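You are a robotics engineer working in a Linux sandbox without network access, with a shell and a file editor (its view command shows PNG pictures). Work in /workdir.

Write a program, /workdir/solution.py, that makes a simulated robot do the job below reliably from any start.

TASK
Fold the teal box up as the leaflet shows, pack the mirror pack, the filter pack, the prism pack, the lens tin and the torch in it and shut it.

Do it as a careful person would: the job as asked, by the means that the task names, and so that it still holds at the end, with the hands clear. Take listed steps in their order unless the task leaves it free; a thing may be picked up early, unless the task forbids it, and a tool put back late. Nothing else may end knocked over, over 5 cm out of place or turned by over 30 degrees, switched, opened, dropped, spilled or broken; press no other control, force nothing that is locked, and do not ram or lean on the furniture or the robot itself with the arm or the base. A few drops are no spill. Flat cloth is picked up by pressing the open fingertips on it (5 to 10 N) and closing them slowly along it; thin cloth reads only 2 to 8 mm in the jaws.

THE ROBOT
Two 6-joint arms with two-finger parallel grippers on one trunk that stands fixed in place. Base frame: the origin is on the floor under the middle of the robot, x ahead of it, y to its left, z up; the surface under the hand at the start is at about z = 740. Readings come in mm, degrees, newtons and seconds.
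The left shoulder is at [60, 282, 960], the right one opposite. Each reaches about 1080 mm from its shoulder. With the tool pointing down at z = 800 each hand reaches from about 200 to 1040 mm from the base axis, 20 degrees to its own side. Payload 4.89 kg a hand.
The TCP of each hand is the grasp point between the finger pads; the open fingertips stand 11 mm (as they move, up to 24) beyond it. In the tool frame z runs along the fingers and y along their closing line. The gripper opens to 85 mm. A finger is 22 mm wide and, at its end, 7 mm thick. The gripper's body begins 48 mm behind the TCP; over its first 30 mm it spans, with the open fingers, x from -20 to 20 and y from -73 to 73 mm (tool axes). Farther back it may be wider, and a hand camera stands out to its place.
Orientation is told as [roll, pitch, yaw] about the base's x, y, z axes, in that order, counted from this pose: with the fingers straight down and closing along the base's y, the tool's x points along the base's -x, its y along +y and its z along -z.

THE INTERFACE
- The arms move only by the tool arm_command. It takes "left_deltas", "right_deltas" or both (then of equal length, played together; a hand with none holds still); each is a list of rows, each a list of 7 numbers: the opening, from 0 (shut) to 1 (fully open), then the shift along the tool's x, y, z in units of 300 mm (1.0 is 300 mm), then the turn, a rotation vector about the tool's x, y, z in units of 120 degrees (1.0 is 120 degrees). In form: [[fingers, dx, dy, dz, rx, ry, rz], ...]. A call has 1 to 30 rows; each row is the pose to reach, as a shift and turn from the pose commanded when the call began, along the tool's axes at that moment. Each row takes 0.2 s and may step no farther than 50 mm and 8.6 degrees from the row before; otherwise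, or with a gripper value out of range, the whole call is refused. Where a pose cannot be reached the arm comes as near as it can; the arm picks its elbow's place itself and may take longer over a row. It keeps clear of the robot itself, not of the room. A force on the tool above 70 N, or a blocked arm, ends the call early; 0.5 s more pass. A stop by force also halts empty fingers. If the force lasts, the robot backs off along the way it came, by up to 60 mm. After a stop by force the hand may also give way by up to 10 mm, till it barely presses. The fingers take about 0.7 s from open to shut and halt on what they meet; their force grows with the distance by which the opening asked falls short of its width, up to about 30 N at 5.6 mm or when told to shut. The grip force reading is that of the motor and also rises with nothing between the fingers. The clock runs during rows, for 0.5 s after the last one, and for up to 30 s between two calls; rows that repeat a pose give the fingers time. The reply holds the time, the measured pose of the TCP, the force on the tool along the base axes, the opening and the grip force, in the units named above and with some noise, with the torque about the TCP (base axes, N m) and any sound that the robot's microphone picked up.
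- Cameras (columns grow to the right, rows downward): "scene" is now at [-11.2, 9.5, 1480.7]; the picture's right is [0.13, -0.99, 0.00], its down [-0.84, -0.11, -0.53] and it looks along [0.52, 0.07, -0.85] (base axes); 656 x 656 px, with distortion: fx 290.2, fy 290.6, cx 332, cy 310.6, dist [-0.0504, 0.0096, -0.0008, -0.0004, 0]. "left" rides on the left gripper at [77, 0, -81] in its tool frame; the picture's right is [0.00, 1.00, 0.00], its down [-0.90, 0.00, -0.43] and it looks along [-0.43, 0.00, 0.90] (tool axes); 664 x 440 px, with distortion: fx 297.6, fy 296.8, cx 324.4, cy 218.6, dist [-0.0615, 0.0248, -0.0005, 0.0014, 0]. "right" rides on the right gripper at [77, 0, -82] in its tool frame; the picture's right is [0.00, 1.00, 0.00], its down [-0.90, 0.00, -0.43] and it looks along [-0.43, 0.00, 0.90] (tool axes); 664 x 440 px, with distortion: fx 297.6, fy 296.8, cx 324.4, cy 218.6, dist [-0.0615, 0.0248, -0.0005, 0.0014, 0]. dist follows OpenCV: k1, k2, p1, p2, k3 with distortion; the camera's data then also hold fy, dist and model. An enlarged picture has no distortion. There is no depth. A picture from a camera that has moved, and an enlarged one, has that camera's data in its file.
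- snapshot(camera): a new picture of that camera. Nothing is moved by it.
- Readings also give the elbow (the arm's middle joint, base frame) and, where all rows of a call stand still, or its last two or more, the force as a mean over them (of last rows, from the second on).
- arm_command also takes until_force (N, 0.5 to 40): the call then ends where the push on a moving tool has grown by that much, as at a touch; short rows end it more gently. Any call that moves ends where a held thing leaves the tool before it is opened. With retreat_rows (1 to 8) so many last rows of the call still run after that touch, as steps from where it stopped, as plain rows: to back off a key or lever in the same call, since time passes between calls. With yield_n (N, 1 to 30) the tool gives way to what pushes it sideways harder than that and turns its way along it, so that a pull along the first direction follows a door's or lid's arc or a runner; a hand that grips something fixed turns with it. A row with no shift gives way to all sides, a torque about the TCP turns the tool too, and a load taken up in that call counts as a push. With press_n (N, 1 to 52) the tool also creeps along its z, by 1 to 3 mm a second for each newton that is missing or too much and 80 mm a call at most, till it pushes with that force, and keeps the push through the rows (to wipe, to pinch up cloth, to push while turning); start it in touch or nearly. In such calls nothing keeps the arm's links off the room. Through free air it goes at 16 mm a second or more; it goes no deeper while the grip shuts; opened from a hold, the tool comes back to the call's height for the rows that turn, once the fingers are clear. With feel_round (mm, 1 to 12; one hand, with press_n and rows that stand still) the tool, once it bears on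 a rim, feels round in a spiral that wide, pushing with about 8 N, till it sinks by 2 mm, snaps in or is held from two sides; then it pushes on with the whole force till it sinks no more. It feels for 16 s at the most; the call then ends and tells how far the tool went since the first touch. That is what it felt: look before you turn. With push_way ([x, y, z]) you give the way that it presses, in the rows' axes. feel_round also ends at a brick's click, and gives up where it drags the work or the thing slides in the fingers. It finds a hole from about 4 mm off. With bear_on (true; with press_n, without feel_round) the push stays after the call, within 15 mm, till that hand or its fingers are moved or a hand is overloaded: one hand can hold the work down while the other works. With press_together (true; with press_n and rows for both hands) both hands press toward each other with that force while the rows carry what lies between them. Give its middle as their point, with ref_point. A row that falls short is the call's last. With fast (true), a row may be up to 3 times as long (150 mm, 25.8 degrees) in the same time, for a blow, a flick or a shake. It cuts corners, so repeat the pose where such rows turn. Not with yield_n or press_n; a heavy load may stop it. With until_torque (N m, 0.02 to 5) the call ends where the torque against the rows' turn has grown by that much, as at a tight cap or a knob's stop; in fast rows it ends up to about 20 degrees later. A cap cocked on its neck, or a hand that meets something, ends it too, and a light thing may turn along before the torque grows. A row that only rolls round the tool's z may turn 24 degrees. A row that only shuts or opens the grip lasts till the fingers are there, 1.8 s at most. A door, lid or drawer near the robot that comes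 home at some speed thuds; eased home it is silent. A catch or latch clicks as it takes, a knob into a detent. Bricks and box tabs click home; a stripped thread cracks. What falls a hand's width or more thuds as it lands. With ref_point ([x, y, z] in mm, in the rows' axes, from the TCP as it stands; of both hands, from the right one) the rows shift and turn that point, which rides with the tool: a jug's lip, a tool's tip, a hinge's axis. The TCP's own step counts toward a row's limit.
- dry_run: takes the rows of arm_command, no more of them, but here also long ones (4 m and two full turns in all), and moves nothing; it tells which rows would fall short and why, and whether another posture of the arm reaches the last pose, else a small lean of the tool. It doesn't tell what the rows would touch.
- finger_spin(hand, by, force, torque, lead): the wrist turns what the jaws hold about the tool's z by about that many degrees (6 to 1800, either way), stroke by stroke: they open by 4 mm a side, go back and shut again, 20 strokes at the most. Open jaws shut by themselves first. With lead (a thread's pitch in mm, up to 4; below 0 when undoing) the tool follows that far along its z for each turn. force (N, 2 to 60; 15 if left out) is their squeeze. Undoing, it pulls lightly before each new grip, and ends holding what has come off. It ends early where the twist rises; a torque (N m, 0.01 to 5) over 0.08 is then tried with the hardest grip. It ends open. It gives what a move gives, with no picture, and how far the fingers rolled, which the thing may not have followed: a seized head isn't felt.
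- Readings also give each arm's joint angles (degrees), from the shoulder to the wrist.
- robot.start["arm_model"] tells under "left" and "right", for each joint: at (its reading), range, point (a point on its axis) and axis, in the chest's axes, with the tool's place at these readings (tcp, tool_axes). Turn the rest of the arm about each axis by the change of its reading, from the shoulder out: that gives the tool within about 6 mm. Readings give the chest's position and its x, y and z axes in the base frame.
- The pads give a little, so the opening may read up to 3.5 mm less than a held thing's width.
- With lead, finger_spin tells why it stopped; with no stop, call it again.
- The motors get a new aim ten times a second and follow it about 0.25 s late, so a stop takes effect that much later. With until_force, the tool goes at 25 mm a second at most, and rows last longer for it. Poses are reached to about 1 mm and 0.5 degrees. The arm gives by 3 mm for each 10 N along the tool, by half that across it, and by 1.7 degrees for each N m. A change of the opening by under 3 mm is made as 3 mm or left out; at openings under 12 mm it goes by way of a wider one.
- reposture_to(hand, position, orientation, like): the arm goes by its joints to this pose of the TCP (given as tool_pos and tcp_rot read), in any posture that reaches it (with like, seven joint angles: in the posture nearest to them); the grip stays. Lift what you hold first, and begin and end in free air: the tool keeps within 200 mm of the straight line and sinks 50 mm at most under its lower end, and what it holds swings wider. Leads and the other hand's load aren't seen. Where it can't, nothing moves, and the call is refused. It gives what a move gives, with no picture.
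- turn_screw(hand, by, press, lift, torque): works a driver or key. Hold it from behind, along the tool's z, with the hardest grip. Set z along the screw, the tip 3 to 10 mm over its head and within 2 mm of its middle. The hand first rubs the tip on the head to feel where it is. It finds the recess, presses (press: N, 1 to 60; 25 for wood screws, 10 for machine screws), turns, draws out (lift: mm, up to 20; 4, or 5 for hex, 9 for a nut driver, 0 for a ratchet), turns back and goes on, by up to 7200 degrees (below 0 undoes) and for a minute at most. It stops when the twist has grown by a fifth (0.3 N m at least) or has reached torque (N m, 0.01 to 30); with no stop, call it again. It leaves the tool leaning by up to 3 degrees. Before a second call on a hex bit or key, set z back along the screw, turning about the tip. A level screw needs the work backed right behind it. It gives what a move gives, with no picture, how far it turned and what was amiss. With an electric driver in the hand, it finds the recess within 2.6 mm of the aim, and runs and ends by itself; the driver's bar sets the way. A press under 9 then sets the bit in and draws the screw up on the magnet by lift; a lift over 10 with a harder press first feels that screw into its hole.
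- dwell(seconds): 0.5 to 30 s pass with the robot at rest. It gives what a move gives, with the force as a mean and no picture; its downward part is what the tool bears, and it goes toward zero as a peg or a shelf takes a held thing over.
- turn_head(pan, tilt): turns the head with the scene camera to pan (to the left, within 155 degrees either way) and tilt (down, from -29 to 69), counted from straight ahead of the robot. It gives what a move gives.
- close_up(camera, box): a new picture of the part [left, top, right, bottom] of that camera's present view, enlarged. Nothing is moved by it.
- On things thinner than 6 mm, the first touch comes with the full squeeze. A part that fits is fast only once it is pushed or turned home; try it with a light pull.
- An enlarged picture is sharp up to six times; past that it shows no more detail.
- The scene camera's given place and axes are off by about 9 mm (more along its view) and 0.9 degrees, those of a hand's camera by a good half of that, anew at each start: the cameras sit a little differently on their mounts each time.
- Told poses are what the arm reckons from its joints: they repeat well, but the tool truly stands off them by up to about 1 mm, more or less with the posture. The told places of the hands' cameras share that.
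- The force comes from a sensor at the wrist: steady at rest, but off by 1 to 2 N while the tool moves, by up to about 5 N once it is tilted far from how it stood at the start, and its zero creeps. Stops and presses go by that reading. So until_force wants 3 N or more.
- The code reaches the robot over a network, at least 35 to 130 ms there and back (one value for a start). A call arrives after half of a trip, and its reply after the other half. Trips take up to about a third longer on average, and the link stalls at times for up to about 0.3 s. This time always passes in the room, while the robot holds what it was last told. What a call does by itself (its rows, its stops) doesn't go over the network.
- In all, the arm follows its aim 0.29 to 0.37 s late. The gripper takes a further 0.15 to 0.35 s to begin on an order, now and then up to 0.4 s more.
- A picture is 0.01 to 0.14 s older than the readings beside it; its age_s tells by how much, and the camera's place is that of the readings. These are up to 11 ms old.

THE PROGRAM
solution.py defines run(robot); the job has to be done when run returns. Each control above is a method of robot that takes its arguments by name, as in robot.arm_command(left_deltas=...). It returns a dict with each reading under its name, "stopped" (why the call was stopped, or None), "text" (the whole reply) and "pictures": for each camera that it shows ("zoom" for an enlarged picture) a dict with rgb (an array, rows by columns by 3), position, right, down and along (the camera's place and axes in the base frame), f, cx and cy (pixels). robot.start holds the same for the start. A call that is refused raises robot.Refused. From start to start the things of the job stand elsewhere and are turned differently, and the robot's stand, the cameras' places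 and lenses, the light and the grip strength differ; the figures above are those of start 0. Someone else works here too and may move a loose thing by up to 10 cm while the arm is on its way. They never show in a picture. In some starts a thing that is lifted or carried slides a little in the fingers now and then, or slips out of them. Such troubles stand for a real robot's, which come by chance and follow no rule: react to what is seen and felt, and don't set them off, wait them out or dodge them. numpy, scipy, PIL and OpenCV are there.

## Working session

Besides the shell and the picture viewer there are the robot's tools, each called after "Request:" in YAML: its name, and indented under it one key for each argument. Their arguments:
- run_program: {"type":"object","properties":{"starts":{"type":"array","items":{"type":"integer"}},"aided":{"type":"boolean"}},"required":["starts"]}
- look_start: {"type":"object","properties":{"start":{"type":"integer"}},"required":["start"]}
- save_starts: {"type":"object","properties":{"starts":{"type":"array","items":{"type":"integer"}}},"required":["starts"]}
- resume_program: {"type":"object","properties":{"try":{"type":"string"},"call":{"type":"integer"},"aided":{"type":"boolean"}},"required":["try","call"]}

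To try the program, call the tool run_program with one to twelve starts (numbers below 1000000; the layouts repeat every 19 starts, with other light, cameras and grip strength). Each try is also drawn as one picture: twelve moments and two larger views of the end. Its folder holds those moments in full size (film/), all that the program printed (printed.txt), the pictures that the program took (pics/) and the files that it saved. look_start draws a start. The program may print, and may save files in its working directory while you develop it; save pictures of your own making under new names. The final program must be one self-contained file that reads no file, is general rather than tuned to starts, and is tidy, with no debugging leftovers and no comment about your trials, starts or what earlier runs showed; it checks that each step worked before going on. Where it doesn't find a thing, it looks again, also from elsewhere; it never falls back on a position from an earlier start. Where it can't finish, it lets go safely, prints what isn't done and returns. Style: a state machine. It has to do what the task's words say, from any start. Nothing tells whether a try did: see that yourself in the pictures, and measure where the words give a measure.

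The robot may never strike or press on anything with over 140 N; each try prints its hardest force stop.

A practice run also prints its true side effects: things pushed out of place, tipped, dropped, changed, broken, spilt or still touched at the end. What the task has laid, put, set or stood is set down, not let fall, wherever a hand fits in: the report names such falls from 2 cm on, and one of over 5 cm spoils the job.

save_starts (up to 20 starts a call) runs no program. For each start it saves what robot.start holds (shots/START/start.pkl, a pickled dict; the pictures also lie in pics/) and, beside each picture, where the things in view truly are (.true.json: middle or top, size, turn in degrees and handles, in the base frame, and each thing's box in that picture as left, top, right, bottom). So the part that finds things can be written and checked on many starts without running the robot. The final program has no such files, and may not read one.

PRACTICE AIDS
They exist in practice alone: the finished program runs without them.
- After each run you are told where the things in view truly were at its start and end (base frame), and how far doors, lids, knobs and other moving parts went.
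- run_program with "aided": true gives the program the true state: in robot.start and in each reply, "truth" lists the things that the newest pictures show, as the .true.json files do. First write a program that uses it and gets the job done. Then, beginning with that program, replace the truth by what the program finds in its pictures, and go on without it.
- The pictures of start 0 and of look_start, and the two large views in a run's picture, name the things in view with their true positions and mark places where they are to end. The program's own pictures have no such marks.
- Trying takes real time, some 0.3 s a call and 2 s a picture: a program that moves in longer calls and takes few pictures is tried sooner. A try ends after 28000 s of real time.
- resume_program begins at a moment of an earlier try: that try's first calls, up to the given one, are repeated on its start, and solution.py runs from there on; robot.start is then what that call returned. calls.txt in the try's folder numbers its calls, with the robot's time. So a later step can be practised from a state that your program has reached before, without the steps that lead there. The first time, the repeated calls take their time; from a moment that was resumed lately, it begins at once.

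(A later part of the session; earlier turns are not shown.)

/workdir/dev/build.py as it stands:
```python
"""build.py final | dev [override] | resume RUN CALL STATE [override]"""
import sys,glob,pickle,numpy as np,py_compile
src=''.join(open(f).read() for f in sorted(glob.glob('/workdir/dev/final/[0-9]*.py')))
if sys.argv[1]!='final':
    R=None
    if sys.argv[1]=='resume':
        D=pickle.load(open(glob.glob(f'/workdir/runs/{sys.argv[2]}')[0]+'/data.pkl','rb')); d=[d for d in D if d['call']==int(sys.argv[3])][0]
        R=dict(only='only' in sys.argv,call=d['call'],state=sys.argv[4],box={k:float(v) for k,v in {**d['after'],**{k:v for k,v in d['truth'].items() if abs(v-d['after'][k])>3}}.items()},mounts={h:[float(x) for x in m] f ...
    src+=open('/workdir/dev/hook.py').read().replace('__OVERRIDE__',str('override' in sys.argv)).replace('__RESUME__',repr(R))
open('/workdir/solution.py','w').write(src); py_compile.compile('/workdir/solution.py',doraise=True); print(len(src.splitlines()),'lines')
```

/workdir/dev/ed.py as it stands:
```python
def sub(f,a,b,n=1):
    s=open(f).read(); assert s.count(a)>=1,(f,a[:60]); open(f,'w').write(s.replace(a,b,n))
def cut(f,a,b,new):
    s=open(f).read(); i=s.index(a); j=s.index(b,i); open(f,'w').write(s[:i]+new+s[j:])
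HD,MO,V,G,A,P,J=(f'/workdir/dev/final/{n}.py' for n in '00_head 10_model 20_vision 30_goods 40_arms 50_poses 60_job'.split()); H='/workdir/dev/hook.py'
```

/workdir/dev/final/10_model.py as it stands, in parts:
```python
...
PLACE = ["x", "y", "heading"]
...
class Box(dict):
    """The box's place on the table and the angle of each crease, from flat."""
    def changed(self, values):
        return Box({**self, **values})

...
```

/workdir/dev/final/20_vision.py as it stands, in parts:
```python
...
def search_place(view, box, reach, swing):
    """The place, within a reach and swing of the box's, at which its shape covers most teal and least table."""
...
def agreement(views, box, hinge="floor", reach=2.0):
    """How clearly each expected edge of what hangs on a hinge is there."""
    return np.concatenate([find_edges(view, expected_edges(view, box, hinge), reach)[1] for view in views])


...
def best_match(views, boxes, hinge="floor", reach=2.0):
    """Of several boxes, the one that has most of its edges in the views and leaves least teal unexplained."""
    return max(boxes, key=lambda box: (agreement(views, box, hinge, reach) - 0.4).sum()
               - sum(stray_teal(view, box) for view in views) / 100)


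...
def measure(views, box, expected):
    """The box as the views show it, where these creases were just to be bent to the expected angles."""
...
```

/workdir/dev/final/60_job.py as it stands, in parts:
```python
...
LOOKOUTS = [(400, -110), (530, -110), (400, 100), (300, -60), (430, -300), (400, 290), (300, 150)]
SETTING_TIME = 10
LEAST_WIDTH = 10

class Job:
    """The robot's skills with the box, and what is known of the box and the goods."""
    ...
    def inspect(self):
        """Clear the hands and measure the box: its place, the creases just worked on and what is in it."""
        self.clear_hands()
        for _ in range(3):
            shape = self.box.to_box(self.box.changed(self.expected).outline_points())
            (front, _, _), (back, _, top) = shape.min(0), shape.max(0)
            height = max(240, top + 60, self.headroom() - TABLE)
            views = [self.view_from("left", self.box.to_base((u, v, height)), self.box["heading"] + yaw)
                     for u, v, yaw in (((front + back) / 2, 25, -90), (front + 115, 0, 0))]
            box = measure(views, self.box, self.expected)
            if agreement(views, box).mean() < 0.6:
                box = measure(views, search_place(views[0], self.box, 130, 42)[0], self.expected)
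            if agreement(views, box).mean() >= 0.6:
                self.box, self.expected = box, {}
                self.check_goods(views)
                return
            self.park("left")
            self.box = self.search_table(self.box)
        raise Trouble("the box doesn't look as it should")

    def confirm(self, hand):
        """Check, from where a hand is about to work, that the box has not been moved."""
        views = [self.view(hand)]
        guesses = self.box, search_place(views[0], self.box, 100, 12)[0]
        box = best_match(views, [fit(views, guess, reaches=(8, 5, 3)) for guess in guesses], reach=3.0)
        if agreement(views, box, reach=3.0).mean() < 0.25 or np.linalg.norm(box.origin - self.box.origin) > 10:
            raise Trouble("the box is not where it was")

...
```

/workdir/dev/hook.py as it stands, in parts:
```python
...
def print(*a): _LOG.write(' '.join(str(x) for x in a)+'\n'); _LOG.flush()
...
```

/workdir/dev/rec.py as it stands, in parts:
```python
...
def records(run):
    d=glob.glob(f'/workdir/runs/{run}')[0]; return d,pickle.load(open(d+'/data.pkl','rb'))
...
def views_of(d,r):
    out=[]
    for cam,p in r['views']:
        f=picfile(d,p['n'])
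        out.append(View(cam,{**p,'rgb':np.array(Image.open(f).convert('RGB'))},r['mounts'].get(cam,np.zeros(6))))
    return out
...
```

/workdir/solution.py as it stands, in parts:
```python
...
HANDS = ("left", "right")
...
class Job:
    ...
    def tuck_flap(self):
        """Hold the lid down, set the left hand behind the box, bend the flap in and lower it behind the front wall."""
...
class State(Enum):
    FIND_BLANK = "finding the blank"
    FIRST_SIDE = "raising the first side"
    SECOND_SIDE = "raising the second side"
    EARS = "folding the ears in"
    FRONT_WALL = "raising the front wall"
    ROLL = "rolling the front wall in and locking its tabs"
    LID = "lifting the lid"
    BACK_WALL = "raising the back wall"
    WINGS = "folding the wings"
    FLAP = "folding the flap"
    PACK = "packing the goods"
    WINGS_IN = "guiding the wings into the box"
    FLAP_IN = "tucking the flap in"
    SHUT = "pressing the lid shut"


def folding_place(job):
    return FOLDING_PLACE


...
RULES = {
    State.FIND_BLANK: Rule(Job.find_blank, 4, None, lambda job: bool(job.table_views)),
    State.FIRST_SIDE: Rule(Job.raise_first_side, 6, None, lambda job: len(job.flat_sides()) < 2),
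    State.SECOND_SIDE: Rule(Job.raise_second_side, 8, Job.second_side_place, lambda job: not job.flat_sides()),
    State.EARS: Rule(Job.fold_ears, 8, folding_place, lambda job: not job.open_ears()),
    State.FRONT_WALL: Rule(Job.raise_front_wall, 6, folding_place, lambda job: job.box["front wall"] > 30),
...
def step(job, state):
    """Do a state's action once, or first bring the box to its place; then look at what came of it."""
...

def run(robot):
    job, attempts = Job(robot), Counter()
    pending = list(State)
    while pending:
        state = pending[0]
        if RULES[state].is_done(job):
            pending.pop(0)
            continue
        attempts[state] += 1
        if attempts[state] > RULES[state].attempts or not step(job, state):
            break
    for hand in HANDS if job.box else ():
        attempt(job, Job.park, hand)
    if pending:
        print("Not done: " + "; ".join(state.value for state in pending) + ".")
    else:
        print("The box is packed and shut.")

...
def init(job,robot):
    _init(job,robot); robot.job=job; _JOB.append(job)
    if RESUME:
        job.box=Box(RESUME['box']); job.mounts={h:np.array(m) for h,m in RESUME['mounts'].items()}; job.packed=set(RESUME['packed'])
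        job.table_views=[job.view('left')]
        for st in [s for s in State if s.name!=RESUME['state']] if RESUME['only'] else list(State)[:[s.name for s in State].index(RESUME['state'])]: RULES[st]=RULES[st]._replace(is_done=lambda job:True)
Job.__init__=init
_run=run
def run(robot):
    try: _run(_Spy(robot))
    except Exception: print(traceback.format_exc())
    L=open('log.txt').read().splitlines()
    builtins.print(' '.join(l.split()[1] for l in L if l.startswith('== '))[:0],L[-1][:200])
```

```bash
cd /workdir && python3 - <<'E'
exec(open('dev/ed.py').read())
sub(J,'''            if agreement(views, box).mean() < 0.6:
                box = measure(views, search_place(views[0], self.box, 130, 42)[0], self.expected)
''','''            if agreement(views, box).mean() < 0.6:
                box = self.measure_afresh(views)
''')
sub(J,'''    def confirm(self, hand):''','''    def measure_afresh(self, views):
        """Measure a box that is not as expected: it may have been moved, or its lid may have sprung open."""
        cases = [(self.box, self.expected), (self.box.changed(self.expected), self.expected)]
        if self.box["flap"] > 45:
            cases.append((self.box.changed(SPRUNG_OPEN), SPRUNG_OPEN))
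        return best_match(views, [measure(views, search_place(views[0], box, 130, 42)[0], expected)
                                  for box, expected in cases])

    def confirm(self, hand):''')
sub(J,'''SETTING_TIME = 10
''','''SPRUNG_OPEN = {"back wall": 43, "lid": 33, "left wing": 72, "right wing": 72, "flap": 72}
SETTING_TIME = 10
''')
E
cat > /tmp/t.py <<'E'
import sys; sys.argv=sys.argv[:1]
exec(open('/workdir/dev/rec.py').read())
exec(open('/workdir/dev/final/40_arms.py').read()+open('/workdir/dev/final/50_poses.py').read()+open('/workdir/dev/final/60_job.py').read())
import time
for run,call in (('054_start123',533),('049_start103',559),('049_start103',589)):
    d,D=records(run); r=[x for x in D if x['call']==call][0]
    views=[v for v in views_of(d,r) if v.camera!='scene'][:2]
    j=Job.__new__(Job); j.box=Box(r['before']); j.expected=r['expected']
    t=time.time(); b=j.measure_afresh(views)
    K=PLACE+list(SPRUNG_OPEN); print([round(b[k]) for k in K],[round(r['truth'][k]) for k in K],agreement(views,b).mean(),agreement(views,measure(views,j.box,j.expected)).mean(),time.time()-t)
E
python3 /tmp/t.py
```

```text
[420, 292, 0, 47, 34, 73, 72, 71] [420, 293, 0, 46, 35, 73, 72, 72] 0.8319738004128544 0.2509597140949455 3.4951789379119873
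[405, 284, 0, 38, 10, 64, 65, 72] [441, 291, 0, 40, 32, 73, 71, 72] 0.3435192592033162 0.4786413602584946 3.512151002883911
[500, 286, 180, 9, 58, 88, 90, 72] [441, 291, 0, 40, 32, 73, 71, 72] 0.24044211651048356 0.05767398412028949 5.4567601680755615
```

```bash
cd /workdir && python3 - <<'E'
exec(open('dev/ed.py').read())
cut(J,'''    def measure_afresh(self, views):''','''    def confirm(self, hand):''','''    def measure_afresh(self, views):
        """Measure a box that is not as expected: it may have been moved, or its lid may have sprung open."""
        boxes = []
        for expected in [self.expected] + [SPRUNG_OPEN] * bool(self.box["flap"] > 45):
            places = [search_place(views[0], box, 130, 42)[0] for box in (self.box, self.box.changed(expected))]
            boxes += [measure(views, box, expected) for box in (self.box, *places)]
        return best_match(views, boxes)

''')
cut(J,'''def run(robot):''','''    for hand in HANDS if job.box else ():''','''def next_state(job, state):
    """The first state from this one on that is not done; a lid that has come open again leads back."""
    first = min(ORDER.index(state), ORDER.index(State.WINGS_IN))
    return next((state for state in ORDER[first:] if not RULES[state].is_done(job)), None)


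def run(robot):
    job, attempts = Job(robot), Counter()
    state = next_state(job, ORDER[0])
    while state and attempts[state] < RULES[state].attempts and step(job, state):
        attempts[state] += 1
        state = next_state(job, state)
''')
sub(J,'''    if pending:
        print("Not done: " + "; ".join(state.value for state in pending) + ".")''','''    if state:
        print("Not done: " + "; ".join(left.value for left in ORDER[ORDER.index(state):]) + ".")''')
sub(J,'''    SHUT = "pressing the lid shut"

''','''    SHUT = "pressing the lid shut"


ORDER = list(State)

''')
E
python3 /tmp/t.py; python3 dev/build.py resume 054_start123 496 FLAP_IN; python3 - <<'E'
s=open('/workdir/solution.py').read()
s=s.replace("for st in [s for s in State if s.name!=RESUME['state']] if RESUME['only'] else list(State)[:[s.name for s in State].index(RESUME['state'])]","for st in list(State)[:11]")
s=s.replace("_run=run\n","""_run=run
_first=[1]
def _tuck(job):
    if _first: _first.pop(); job.expected={"back wall": 89, "lid": 81, "flap": 94}; return
    job.tuck_flap()
RULES[State.FLAP_IN]=RULES[State.FLAP_IN]._replace(action=_tuck)
""")
open('/workdir/solution.py','w').write(s)
E
```

```text
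[420, 292, 0, 47, 34, 73, 72, 71] [420, 293, 0, 46, 35, 73, 72, 72] 0.8319738004128544 0.2509597140949455 7.244138479232788
[405, 284, 0, 38, 10, 64, 65, 72] [441, 291, 0, 40, 32, 73, 71, 72] 0.3435192592033162 0.4786413602584946 5.873775482177734
[500, 286, 180, 9, 58, 88, 90, 72] [441, 291, 0, 40, 32, 73, 71, 72] 0.24044211651048356 0.05767398412028949 10.657635927200317
1591 lines
```

Request:
resume_program:
  try: "054_start123"
  call: 510
  aided: true

```text
start 123: the program ran to its end; ended at 1307 s after 80 calls; force stops 0; side effects: none; picture: runs/056_start123/film.png
truly, at the start (base frame, mm): teal box middle [570.0, 221.0, 741.0], turned -83.0 degrees; mirror pack middle [539.0, -159.0, 753.0], turned -96.0 degrees; teal box inside top [572.0, 221.0, 743.0], turned -83.0 degrees; filter pack middle [529.0, -249.0, 752.0], turned -96.0 degrees; prism pack middle [454.0, -150.0, 755.0], turned -96.0 degrees; lens tin middle [445.0, -240.0, 753.0], turned -96.0 degrees; torch middle [365.0, -187.0, 753.0], turned -96.0 degrees; teal box left side middle [556.0, 330.0, 741.0], turned to 0.0 degrees (shut 90.0, open 0.0); teal box back wall middle [685.0, 236.0, 741.0], turned to -0.0 degrees (shut 90.0, open 0.0); teal box left back ear middle [670.0, 345.0, 741.0], turned to 0.0 degrees (shut 90.0, open 0.0); blue cloth middle [661.0, -408.0, 766.0], its own corners [[783.0, -405.0, 745.0], [675.0, -445.0, 745.0], [540.0, -435.0, 764.0], [673.0, -415.0, 792.0]], 20% lying open; teal box right side middle [584.0, 111.0, 741.0], turned to 0.0 degrees (shut 90.0, open 0.0); teal box front wall middle [455.0, 206.0, 741.0], turned to -0.0 degrees (shut 90.0, open 0.0); teal box right back ear middle [699.0, 126.0, 741.0], turned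 to 0.0 degrees (shut 90.0, open 0.0); teal box left front ear middle [439.0, 315.0, 741.0], turned to -0.0 degrees (shut 90.0, open 0.0); grey tray middle [685.0, -435.0, 752.0], turned -180.0 degrees
truly, at the end (base frame, mm): teal box middle [431.0, 290.0, 741.0], turned -91.0 degrees; teal box inside top [433.0, 290.0, 743.0], turned -91.0 degrees; cream goods tray middle [450.0, -195.0, 746.0], turned -96.0 degrees; teal box left lid wing middle [436.0, 372.0, 771.0], turned to 87.8 degrees (shut 90.0, open 0.0); teal box left side middle [433.0, 376.0, 766.0], turned to 89.7 degrees (shut 90.0, open 0.0); teal box right side middle [429.0, 203.0, 766.0], turned to 89.2 degrees (shut 90.0, open 0.0); teal box right lid wing middle [433.0, 207.0, 771.0], turned to 87.7 degrees (shut 90.0, open 0.0); teal box lid middle [438.0, 290.0, 789.0], turned to 91.9 degrees (shut 90.0, open 0.0); orange t-shirt middle [695.0, 655.0, 746.0], its own corners (two of the hem, then the upper outer ends) [[861.0, 779.0, 742.0], [528.0, 779.0, 742.0], [626.0, 676.0, 745.0], [763.0, 672.0, 745.0]], the middle of its top edge [695.0, 755.0, 746.0], 49% lying open; teal box wall top middle [343.0, 292.0, 790.0], turned to 89.9 degrees (shut 90.0, open 0.0); teal box back wall middle [524.0, 288.0, 766.0], turned to 88.1 degrees (shut 90.0, open 0.0); teal box lid flap middle [351.0, 291.0, 770.0], turned to 87.9 degrees (shut 90.0, open 0.0); teal box inner wall middle [347.0, 291.0, 766.0], turned to 89.2 degrees (shut 90.0, open 0.0); teal box front wall middle [339.0, 292.0, 766.0], turned to 89.4 degrees (shut 90.0, open 0.0)
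truly, parts that move: teal box left side turns from 90 (shut) to 0 (open) degrees: 0 at the start, 0 to 89.8 on the way, 89.7 at the end; teal box back wall turns from 90 (shut) to 0 (open) degrees: -0 at the start, -0 to 89.7 on the way, 88.1 at the end; teal box left back ear turns from 90 (shut) to 0 (open) degrees: 0 at the start, 0 to 90 on the way, 89.5 at the end; teal box right side turns from 90 (shut) to 0 (open) degrees: 0 at the start, 0 to 89.2 on the way, 89.2 at the end; teal box front wall turns from 90 (shut) to 0 (open) degrees: -0 at the start, -0 to 89.4 on the way, 89.4 at the end; teal box right back ear turns from 90 (shut) to 0 (open) degrees: 0 at the start, 0 to 90 on the way, 89.4 at the end; teal box left front ear turns from 90 (shut) to 0 (open) degrees: -0 at the start, -0 to 89.6 on the way, 89.6 at the end; teal box lid flap turns from 90 (shut) to 0 (open) degrees: 71.6 at the start, 71.5 to 107.2 on the way, 87.9 at the end
 The box is packed and shut.
```

```bash
cd /workdir && grep -vE "^    #" runs/056_start123/log.txt | cut -c1-190; grep -E "lid=" runs/056_start123/log.txt | sed -e 's/.*| //' | cut -c1-40 | uniq | head -40 | tr '\n' ';'
```

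```text
== _tuck  #497 1149s
  INSPECT #504 1163s cpu8.0 x=419.6(-0.4) y=292.2(-0.8) heading=0.4(+0.4) bw=46.7(+1.0) lid=33.6(-1.4) flap=70.9(-0.6) agree 84.6,81.3  ['filt', 'lens', 'mirr', 'pris', 'torc'] 
== slide_box ((440.0, 290.0),) #504 1163s
  CONFIRM #507 1175s cpu0.1 x=419.6(-0.4) y=292.2(-0.8) heading=0.4(+0.4) agree 75.8   
  INSPECT #518 1196s cpu0.5 x=440.3(+0.3) y=290.0(-1.0) heading=-0.3(-0.3) agree 83.8,79.7  ['filt', 'lens', 'mirr', 'pris', 'torc'] 
== guide_wings_in  #518 1196s
  INSPECT #541 1240s cpu0.2 x=435.9(-1.1) y=289.3(-0.7) heading=-0.6(-0.6) bw=87.3(-2.1) lid=71.0(+1.6) lw=88.0(+0.4) rw=88.0(+0.8) agree 87.3,95.6  ['filt', 'lens', 'mirr', 'pris', 'torc'] 
== _tuck  #541 1240s
  INSPECT #562 1276s cpu0.2 x=430.1(-0.9) y=289.2(-0.8) heading=-1.3(-0.3) bw=87.4(-1.4) lid=81.2(+0.6) flap=78.7(-15.2) agree 84.5,94.5 OFF flap ['filt', 'lens', 'mirr', 'pris', 'torc'] 
== press_lid  #562 1276s
  INSPECT #574 1303s cpu0.2 x=430.2(-0.8) y=291.2(+1.2) heading=-1.3(-0.3) bw=86.3(-1.8) lid=91.3(-0.6) flap=88.0(+0.1) agree 83.1,68.3  ['filt', 'lens', 'mirr', 'pris', 'torc'] 
== park ('left',) #574 1303s
== park ('right',) #575 1306s
The box is packed and shut.
bw=58 lid=39 @420,293;bw=58 lid=39 flap=72 @420,293;bw=46 lid=35 flap=72 @420,293;lid=35 flap=72 @420,293;bw=46 lid=35 flap=72 @420,293;  INSPECT #504 1163s cpu8.0 x=419.6(-0.4;bw=45 lid=35 lw=73 rw=72 @440,291;bw=62 lid=41 lw=73 rw=72 @440,291;bw=62 lid=42 lw=73 rw=72 @440,291;bw=63 lid=42 lw=89 rw=92 @439,289;bw=71 lid=46 lw=90 rw=92 @438,289;bw=76 lid=50 lw=89 rw=91 @437,289;bw=80 lid=55 lw=89 rw=91 @437,289;lid=59 lw=90 rw=90 @437,290;lid=64 lw=91 rw=90 @437,290;lid=68 lw=91 rw=90 @437,290;lid=68 lw=88 rw=87 @437,290;lid=72 lw=88 rw=87 @437,290;lid=70 lw=88 rw=87 @437,290;lid=69 lw=88 rw=87 @437,290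;bw=89 lid=69 lw=88 @437,290;lid=69 lw=88 rw=87 @437,290;bw=89 lid=69 lw=88 rw=87 @437,290;  INSPECT #541 1240s cpu0.2 x=435.9(-1.1;bw=89 lid=69 flap=72 @437,290;bw=89 lid=69 @437,290;bw=89 lid=69 flap=72 @437,290;bw=90 lid=68 flap=72 @434,290;bw=89 lid=69 flap=82 @434,290;bw=89 lid=69 flap=95 @434,290;bw=89 lid=69 flap=107 @434,290;bw=90 lid=73 flap=106 @434,290;bw=90 lid=78 flap=106 @434,290;bw=90 lid=80 flap=106 @434,290;bw=89 lid=80 flap=96 @431,290;bw=89 lid=81 flap=94 @431,290;bw=89 lid=81 @431,290;bw=89 lid=81 flap=94 @431,290;  INSPECT #562 1276s cpu0.2 x=430.1(-0.9;lid=81 flap=94 @431,290;
```

```bash
cd /workdir; sed -n '400,560p' runs/054_start120/log.txt | grep -vE "^    # " | grep -E "GOOD|==|pack_good|INSPECT|!!|g[0-9]+/(2|3)[0-9]" | cut -c1-200 | head -70
```

```text
  GOOD prism pack pic401 reach 25: None truth ([489.0, -234.0, 755.0], -97.0)
  GOOD prism pack pic404 reach 25: None truth ([489.0, -234.0, 755.0], -97.0)
  GOOD prism pack pic406 reach 25: None truth ([489.0, -234.0, 755.0], -97.0)
  GOOD prism pack pic408 reach 25: None truth ([489.0, -234.0, 755.0], -97.0)
pack_good: the prism pack is not where it was
  INSPECT #416 989s cpu0.5 x=444.2(-0.8) y=292.9(-1.1) heading=-0.7(-0.7) agree 81.9,78.6  ['filt', 'mirr'] 
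== pack_good  #416 989s
  GOOD prism pack pic420 reach 280: ('486.6,-235.5,744.0', 81.4, '') truth ([489.0, -234.0, 755.0], -97.0)
  GOOD prism pack pic422 reach 25: ('487.1,-234.8,744.0', 83.4, '') truth ([489.0, -234.0, 755.0], -97.0)
    #424 1006s R 49.7,-526.2,14.1 F -0.8,-0.0,0.1 g26/23 |  @445,294
    #425 1007s R 49.8,-526.3,45.0 F -0.5,0.1,-0.6 g26/23 |  @445,294
    #426 1011s R 2.7,-134.4,43.8 F -0.6,-0.3,-0.9 g26/22 |  @445,294
  GOOD prism pack pic428 reach 15: ('441.9,156.7,775.0', -4.7, '') truth ([447.0, 158.0, 783.0], 180.0)
    #429 1012s R 2.8,-134.9,69.2 F -0.3,-0.2,-1.2 g26/23 |  @445,294
    #430 1014s R 4.3,-68.3,69.7 F -0.4,0.2,-0.8 g0/18 |  @445,294 !! stopped in row 4 (right hand): the held thing left the tool; the commanded pose is now the measured one
pack_good: a good has slipped out of the fingers
  INSPECT #440 1031s cpu0.5 x=444.2(-0.8) y=292.6(-1.4) heading=-0.7(-0.7) agree 76.2,78.0  ['filt', 'mirr'] 
== pack_good  #440 1031s
  GOOD prism pack pic444 reach 280: None truth ([447.0, 176.0, 751.0], 180.0)
  GOOD prism pack pic446 reach 280: ('445.9,174.5,744.0', -2.5, '') truth ([447.0, 176.0, 751.0], 180.0)
  GOOD prism pack pic448 reach 25: ('447.4,175.2,740.0', 181.7, '') truth ([447.0, 176.0, 751.0], 180.0)
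  GOOD prism pack pic450 reach 25: ('447.1,175.5,740.0', 1.0, '') truth ([447.0, 176.0, 751.0], 180.0)
    #451 1048s R 4.7,-117.2,40.4 F -0.3,-0.6,0.6 g42/0 |  @445,294 !! stopped in row 9 (right hand): the force on the tool changed by as much as was asked; the commanded pose now lies on the row's lin
pack_good: the fingers don't get round the prism pack
  INSPECT #462 1068s cpu0.5 x=444.1(-0.9) y=292.9(-1.1) heading=-0.7(-0.7) agree 75.3,80.6  ['filt', 'mirr'] 
== pack_good  #462 1068s
  GOOD prism pack pic466 reach 280: None truth ([447.0, 176.0, 751.0], 180.0)
  GOOD prism pack pic468 reach 280: ('445.7,174.7,744.0', -2.7, '') truth ([447.0, 176.0, 751.0], 180.0)
  GOOD prism pack pic470 reach 25: ('445.6,175.3,740.0', 0.8, '') truth ([447.0, 176.0, 751.0], 180.0)
  GOOD prism pack pic472 reach 25: ('445.6,175.6,740.0', 0.4, '') truth ([447.0, 176.0, 751.0], 180.0)
    #474 1090s R 2.5,-117.8,6.3 F -0.6,-0.0,-0.5 g56/23 |  @445,294
    #475 1091s R 2.6,-117.5,40.8 F -0.1,-0.4,-0.8 g56/23 |  @445,294
    #476 1093s R -0.5,-155.3,41.0 F -0.7,0.3,-0.8 g56/22 |  @445,294
    #477 1096s R -0.0,-155.4,6.1 F -0.0,0.4,0.6 g56/23 |  @445,294 !! stopped in row 11 (right hand): the force on the tool changed by as much as was asked; the commanded pose now lies on the row's li
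  INSPECT #487 1114s cpu0.5 x=444.6(-0.4) y=292.7(-1.3) heading=-0.7(-0.7) agree 83.0,78.4  ['filt', 'mirr'] 
== pack_good  #487 1114s
  GOOD prism pack pic491 reach 280: None truth ([443.0, 139.0, 751.0], 179.0)
  GOOD prism pack pic493 reach 280: ('441.2,136.8,744.0', 177.3, '') truth ([443.0, 139.0, 751.0], 179.0)
  GOOD prism pack pic495 reach 25: ('442.8,137.9,740.0', 0.8, '') truth ([443.0, 139.0, 751.0], 179.0)
  GOOD prism pack pic497 reach 25: ('443.1,137.9,740.0', 0.7, '') truth ([443.0, 139.0, 751.0], 179.0)
    #499 1134s R 0.4,-155.0,10.0 F -0.6,0.1,-0.8 g26/22 |  @445,294
    #500 1136s R 0.3,-155.0,44.9 F -0.2,-0.0,-1.0 g26/23 |  @445,294
    #501 1137s R 3.5,-135.6,45.0 F -0.4,-0.0,-0.5 g26/24 |  @445,294
  GOOD prism pack pic503 reach 15: ('445.4,154.4,775.0', -6.0, '') truth ([446.0, 157.0, 786.0], 179.0)
    #504 1138s R 3.6,-135.3,69.8 F -0.2,0.2,-1.0 g26/23 |  @445,294
    #505 1140s R 4.6,-4.4,69.5 F -0.4,-0.2,-0.8 g26/23 |  @445,294
    #506 1144s R 4.8,-4.3,12.5 F -0.3,0.1,0.5 g26/23 |  @445,294 !! stopped in row 17 (right hand): the force on the tool changed by as much as was asked; the commanded pose now lies on the row's li
  INSPECT #516 1163s cpu0.6 x=444.3(-0.7) y=292.8(-1.2) heading=-0.7(-0.7) agree 82.8,77.4  ['filt', 'mirr', 'pris'] 
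== pack_good  #516 1163s
  GOOD lens tin pic520 reach 280: ('390.0,-296.0,744.0', None, '') truth ([394.0, -293.0, 753.0], -92.0)
  GOOD lens tin pic522 reach 25: ('393.0,-293.0,744.0', None, '') truth ([394.0, -293.0, 753.0], -92.0)
  GOOD lens tin pic524 reach 25: ('392.0,-293.0,744.0', None, '') truth ([394.0, -293.0, 753.0], -92.0)
    #526 1182s R -44.6,-586.9,11.0 F -0.3,-0.4,-0.3 g46/23 |  @445,294
    #527 1183s R -45.1,-586.7,41.9 F -0.1,0.3,-1.3 g46/23 |  @445,294
    #528 1185s R -15.2,-449.4,41.1 F -0.2,0.4,-0.7 g0/19 |  @445,294 !! stopped in row 6 (right hand): the held thing left the tool; the commanded pose is now the measured one
pack_good: a good has slipped out of the fingers
  INSPECT #540 1209s cpu0.5 x=444.2(-0.8) y=292.6(-1.4) heading=-0.7(-0.7) agree 83.1,78.3  ['filt', 'mirr', 'pris'] 
== pack_good  #540 1209s
```

```bash
cd /workdir && python3 - <<'E'
import glob,re
n=0
for d in sorted(glob.glob('runs/04[4-9]_*')+glob.glob('runs/054_*')):
    L=open(d+'/log.txt').read().splitlines(); n+=1
    inpack=False
    for i,l in enumerate(L):
        if l.startswith('== '): inpack='pack_good' in l; start=i
        if inpack and 'left the tool' in l and ' R ' in l:
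            g=[x for x in L[start:i] if 'GOOD' in x and not x.startswith('    #')]
            nxt=[x for x in L[i:] if 'GOOD' in x and g[-1].split()[1] in x][:1]
            grip=[x for x in L[start:i] if re.search(r'g[1-6]\d/[123]\d',x)]
            print(d[-12:],g[-1].split()[1],'t',grip[0].split()[1] if grip else '',l.split()[1],l.split()[3],l.split()[6],re.search(r'row \d+',l).group(0), nxt and nxt[0].split('truth')[1], 'SIDE' if nxt and 'SIDE' in nxt[0] else '')
print(n)
E
grep -h "^[a-z_]*: " runs/04[4-9]_*/log.txt runs/054_*/log.txt | sort | uniq -c | sort -rn | cut -c1-150
```

```text
049_start103 filter t 891s 900s -45.7,36.5,63.2 g0/24 row 8  ([402.0, 312.0, 751.0], 178.0) 
054_start120 prism t 1006s 1014s 4.3,-68.3,69.7 g0/18 row 4  ([447.0, 176.0, 751.0], 180.0) 
054_start120 lens t 1182s 1185s -15.2,-449.4,41.1 g0/19 row 6  ([413.0, -206.0, 753.0], -92.0) 
054_start122 prism t 968s 973s 2.3,-143.6,45.2 g0/29 row 15  ([438.0, 104.0, 751.0], -162.0) SIDE
53
      4 pack_good: a good has slipped out of the fingers
      4 inspect: the box doesn't look as it should
      3 pack_good: the filter pack is not in the fingers
      2 pack_good: the torch is not in the fingers
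      2 pack_good: the fingers don't get round the mirror pack
      1 roll_front_wall: the box is not where it was
      1 roll_front_wall: stopped in row 2 (right hand): the force on the tool passed its limit at 77 N (the readings are from after the stop); the com
      1 pack_good: the prism pack is not where it was
      1 pack_good: the prism pack is not in the fingers
      1 pack_good: the lens tin is not where it was
      1 pack_good: the lens tin is not in the fingers
      1 pack_good: the fingers don't get round the prism pack
      1 pack_good: the filter pack is not where it was
      1 pack_good: the box is not where it was
```

```bash
cd /workdir && python3 dev/build.py dev; awk 'length>120{print FILENAME": "FNR}' dev/final/*.py
```

```text
1591 lines
```

Request:
run_program:
  starts: [124,125,126,127,128,129,130,131,132,133,134,135]
  aided: true

```text
start 124: the program ran to its end; ended at 1179 s after 533 calls; force stops 0; side effects: none; picture: runs/057_start124/film.png
truly, at the start (base frame, mm): teal box middle [405.0, 253.0, 741.0], turned -77.0 degrees; mirror pack middle [489.0, 39.0, 753.0], turned -89.0 degrees; teal box inside top [407.0, 253.0, 743.0], turned -77.0 degrees; filter pack middle [489.0, -51.0, 752.0], turned -89.0 degrees; prism pack middle [404.0, 38.0, 755.0], turned -89.0 degrees; lens tin middle [404.0, -52.0, 753.0], turned -89.0 degrees; torch middle [319.0, -8.0, 753.0], turned -89.0 degrees; teal box left back ear middle [492.0, 386.0, 741.0], turned to 0.0 degrees (shut 90.0, open 0.0); teal box left side middle [380.0, 361.0, 741.0], turned to 0.0 degrees (shut 90.0, open 0.0); teal box back wall middle [518.0, 279.0, 741.0], turned to -0.0 degrees (shut 90.0, open 0.0); teal box left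 lid wing middle [606.0, 403.0, 741.0], turned to 0.0 degrees (shut 90.0, open 0.0); teal box lid middle [625.0, 304.0, 741.0], turned to 0.0 degrees (shut 90.0, open 0.0); blue cloth middle [661.0, -309.0, 766.0], its own corners [[783.0, -305.0, 745.0], [675.0, -345.0, 745.0], [540.0, -335.0, 764.0], [673.0, -315.0, 792.0]], 20% lying open; teal box left front ear middle [266.0, 334.0, 741.0], turned to -0.0 degrees (shut 90.0, open 0.0); kit box leaflet middle [935.0, -115.0, 873.0], turned -90.0 degrees; cream goods tray middle [404.0, -7.0, 746.0], turned -89.0 degrees
truly, at the end (base frame, mm): teal box middle [435.0, 295.0, 741.0], turned -89.0 degrees; teal box inside top [437.0, 295.0, 743.0], turned -89.0 degrees; cream goods tray middle [404.0, -7.0, 746.0], turned -89.0 degrees; teal box left lid wing middle [436.0, 378.0, 771.0], turned to 87.8 degrees (shut 90.0, open 0.0); teal box left side middle [433.0, 381.0, 766.0], turned to 89.7 degrees (shut 90.0, open 0.0); teal box lid middle [441.0, 295.0, 789.0], turned to 91.1 degrees (shut 90.0, open 0.0); teal box right side middle [437.0, 208.0, 766.0], turned to 89.6 degrees (shut 90.0, open 0.0); teal box right lid wing middle [440.0, 212.0, 771.0], turned to 87.8 degrees (shut 90.0, open 0.0); teal box wall top middle [347.0, 292.0, 789.0], turned to 92.8 degrees (shut 90.0, open 0.0); teal box back wall middle [527.0, 297.0, 766.0], turned to 89.1 degrees (shut 90.0, open 0.0); teal box lid flap middle [354.0, 293.0, 769.0], turned to 88.9 degrees (shut 90.0, open 0.0); teal box inner wall middle [350.0, 293.0, 766.0], turned to 86.3 degrees (shut 90.0, open 0.0); teal box front wall middle [343.0, 292.0, 766.0], turned to 89.4 degrees (shut 90.0, open 0.0); orange t-shirt middle [695.0, 755.0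, 746.0], its own corners (two of the hem, then the upper outer ends) [[861.0, 879.0, 742.0], [529.0, 879.0, 742.0], [626.0, 776.0, 745.0], [764.0, 771.0, 745.0]], the middle of its top edge [695.0, 855.0, 746.0], 49% lying open; blue cloth middle [661.0, -309.0, 766.0], its own corners [[783.0, -305.0, 745.0], [675.0, -345.0, 745.0], [540.0, -335.0, 764.0], [673.0, -315.0, 792.0]], 20% lying open; grey tray middle [685.0, -335.0, 752.0], turned 180.0 degrees
truly, parts that move: teal box left back ear turns from 90 (shut) to 0 (open) degrees: 0 at the start, -31.6 to 147.6 on the way, 89.5 at the end; teal box left side turns from 90 (shut) to 0 (open) degrees: 0 at the start, 0 to 147.5 on the way, 89.7 at the end; teal box back wall turns from 90 (shut) to 0 (open) degrees: -0 at the start, -0.4 to 90.2 on the way, 89.1 at the end; teal box left lid wing turns from 90 (shut) to 0 (open) degrees: 0 at the start, 0 to 128 on the way, 87.8 at the end; teal box lid turns from 90 (shut) to 0 (open) degrees: 0 at the start, -0.2 to 91.1 on the way, 91.1 at the end; teal box left front ear turns from 90 (shut) to 0 (open) degrees: -0 at the start, -31.7 to 133.7 on the way, 89.6 at the end; teal box right side turns from 90 (shut) to 0 (open) degrees: 0 at the start, 0 to 145.4 on the way, 89.6 at the end; teal box right front ear turns from 90 (shut) to 0 (open) degrees: -0 at the start, -25.8 to 135 on the way, 89.6 at the end
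 The box is packed and shut.

start 125: the program ran to its end; ended at 1314 s after 585 calls; force stops 0; side effects: none; picture: runs/057_start125/film.png
truly, at the start (base frame, mm): teal box middle [548.0, 189.0, 741.0], turned -24.0 degrees; mirror pack middle [521.0, -119.0, 753.0], turned -83.0 degrees; teal box inside top [549.0, 191.0, 743.0], turned -24.0 degrees; filter pack middle [532.0, -208.0, 752.0], turned -83.0 degrees; prism pack middle [437.0, -128.0, 755.0], turned -83.0 degrees; lens tin middle [447.0, -218.0, 753.0], turned -83.0 degrees; torch middle [357.0, -183.0, 753.0], turned -83.0 degrees; teal box left side middle [447.0, 235.0, 741.0], turned to 0.0 degrees (shut 90.0, open 0.0); teal box front wall middle [501.0, 84.0, 741.0], turned to -0.0 degrees (shut 90.0, open 0.0); blue cloth middle [661.0, -409.0, 766.0], its own corners [[783.0, -405.0, 745.0], [675.0, -445.0, 745.0], [540.0, -435.0, 764.0], [673.0, -415.0, 792.0]], 20% lying open; cream goods tray middle [442.0, -173.0, 746.0], turned -83.0 degrees; teal box right side middle [649.0, 144.0, 741.0], turned to 0.0 degrees (shut 90.0, open 0.0); teal box back wall middle [596.0, 295.0, 741.0], turned to -0.0 degrees (shut 90.0, open 0.0); teal box wall top middle [489.0, 59.0, 741.0], turned to -0.0 degrees (shut 90.0, open 0.0); teal box left front ear middle [399.0, 128.0, 741.0], turned to -0.0 degrees (shut 90.0, open 0.0); teal box left back ear middle [495.0, 340.0, 741.0], turned to 0.0 degrees (shut 90.0, open 0.0)
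truly, at the end (base frame, mm): teal box middle [440.0, 297.0, 741.0], turned -88.0 degrees; teal box inside top [442.0, 297.0, 743.0], turned -88.0 degrees; cream goods tray middle [442.0, -173.0, 746.0], turned -83.0 degrees; teal box left lid wing middle [441.0, 379.0, 770.0], turned to 87.7 degrees (shut 90.0, open 0.0); teal box left side middle [437.0, 383.0, 766.0], turned to 89.4 degrees (shut 90.0, open 0.0); teal box lid middle [447.0, 297.0, 789.0], turned to 92.6 degrees (shut 90.0, open 0.0); teal box right side middle [443.0, 210.0, 766.0], turned to 89.5 degrees (shut 90.0, open 0.0); teal box right lid wing middle [447.0, 214.0, 770.0], turned to 87.7 degrees (shut 90.0, open 0.0); orange t-shirt middle [695.0, 655.0, 746.0], its own corners (two of the hem, then the upper outer ends) [[861.0, 779.0, 742.0], [529.0, 779.0, 742.0], [626.0, 676.0, 745.0], [764.0, 671.0, 745.0]], the middle of its top edge [695.0, 755.0, 746.0], 49% lying open; teal box wall top middle [352.0, 294.0, 789.0], turned to 91.6 degrees (shut 90.0, open 0.0); teal box back wall middle [533.0, 300.0, 766.0], turned to 87.6 degrees (shut 90.0, open 0.0); teal box lid flap middle [360.0, 294.0, 769.0], turned to 87.0 degrees (shut 90.0, open 0.0); teal box inner wall middle [355.0, 294.0, 766.0], turned to 87.6 degrees (shut 90.0, open 0.0); teal box front wall middle [348.0, 294.0, 766.0], turned to 89.4 degrees (shut 90.0, open 0.0)
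truly, parts that move: teal box left side turns from 90 (shut) to 0 (open) degrees: 0 at the start, 0 to 144.5 on the way, 89.4 at the end; teal box front wall turns from 90 (shut) to 0 (open) degrees: -0 at the start, -0 to 90.6 on the way, 89.4 at the end; teal box right side turns from 90 (shut) to 0 (open) degrees: 0 at the start, 0 to 145.8 on the way, 89.5 at the end; teal box back wall turns from 90 (shut) to 0 (open) degrees: -0 at the start, -0.2 to 90.2 on the way, 87.6 at the end; teal box wall top turns from 90 (shut) to 0 (open) degrees: -0 at the start, -0 to 97.6 on the way, 91.6 at the end; teal box left front ear turns from 90 (shut) to 0 (open) degrees: -0 at the start, -23.4 to 136.7 on the way, 89.6 at the end; teal box left back ear turns from 90 (shut) to 0 (open) degrees: 0 at the start, -23.4 to 146.5 on the way, 89.4 at the end; teal box inner wall turns from 90 (shut) to 0 (open) degrees: 0 at the start, 0 to 110.2 on the way, 87.6 at the end
 The box is packed and shut.

start 126: the program ran to its end; ended at 1167 s after 526 calls; force stops 0; side effects: none; picture: runs/057_start126/film.png
truly, at the start (base frame, mm): teal box middle [447.0, 220.0, 741.0], turned -58.0 degrees; mirror pack middle [396.0, -66.0, 753.0], turned -1.0 degrees; teal box inside top [448.0, 221.0, 743.0], turned -58.0 degrees; filter pack middle [486.0, -67.0, 752.0], turned -1.0 degrees; prism pack middle [395.0, -151.0, 755.0], turned -1.0 degrees; lens tin middle [485.0, -152.0, 753.0], turned -1.0 degrees; torch middle [439.0, -237.0, 753.0], turned -1.0 degrees; teal box right back ear middle [603.0, 188.0, 741.0], turned to 0.0 degrees (shut 90.0, open 0.0); teal box back wall middle [545.0, 282.0, 741.0], turned to -0.0 degrees (shut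 90.0, open 0.0); teal box right side middle [505.0, 126.0, 741.0], turned to 0.0 degrees (shut 90.0, open 0.0); teal box right lid wing middle [695.0, 256.0, 741.0], turned to 0.0 degrees (shut 90.0, open 0.0); teal box lid middle [639.0, 340.0, 741.0], turned to 0.0 degrees (shut 90.0, open 0.0); cream goods tray middle [440.0, -152.0, 746.0], turned -1.0 degrees; teal box left back ear middle [486.0, 375.0, 741.0], turned to 0.0 degrees (shut 90.0, open 0.0); teal box left side middle [388.0, 314.0, 741.0], turned to 0.0 degrees (shut 90.0, open 0.0); teal box right front ear middle [406.0, 65.0, 741.0], turned to -0.0 degrees (shut 90.0, open 0.0)
truly, at the end (base frame, mm): teal box middle [441.0, 295.0, 741.0], turned -88.0 degrees; teal box inside top [442.0, 295.0, 743.0], turned -88.0 degrees; cream goods tray middle [440.0, -152.0, 746.0], turned -1.0 degrees; teal box left lid wing middle [440.0, 378.0, 771.0], turned to 87.7 degrees (shut 90.0, open 0.0); teal box left side middle [438.0, 382.0, 766.0], turned to 89.4 degrees (shut 90.0, open 0.0); teal box lid middle [446.0, 295.0, 789.0], turned to 90.2 degrees (shut 90.0, open 0.0); teal box right side middle [443.0, 209.0, 766.0], turned to 89.4 degrees (shut 90.0, open 0.0); teal box right lid wing middle [445.0, 213.0, 771.0], turned to 87.7 degrees (shut 90.0, open 0.0); teal box wall top middle [352.0, 292.0, 789.0], turned to 91.7 degrees (shut 90.0, open 0.0); teal box back wall middle [532.0, 298.0, 766.0], turned to 89.8 degrees (shut 90.0, open 0.0); teal box lid flap middle [359.0, 293.0, 770.0], turned to 89.9 degrees (shut 90.0, open 0.0); teal box inner wall middle [356.0, 292.0, 766.0], turned to 87.4 degrees (shut 90.0, open 0.0); teal box front wall middle [349.0, 292.0, 766.0], turned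 to 89.4 degrees (shut 90.0, open 0.0); orange t-shirt middle [745.0, 705.0, 746.0], its own corners (two of the hem, then the upper outer ends) [[911.0, 829.0, 742.0], [579.0, 829.0, 742.0], [676.0, 726.0, 745.0], [814.0, 721.0, 745.0]], the middle of its top edge [745.0, 805.0, 746.0], 49% lying open; blue cloth middle [711.0, -359.0, 766.0], its own corners [[833.0, -355.0, 745.0], [725.0, -395.0, 745.0], [590.0, -385.0, 764.0], [723.0, -365.0, 792.0]], 20% lying open
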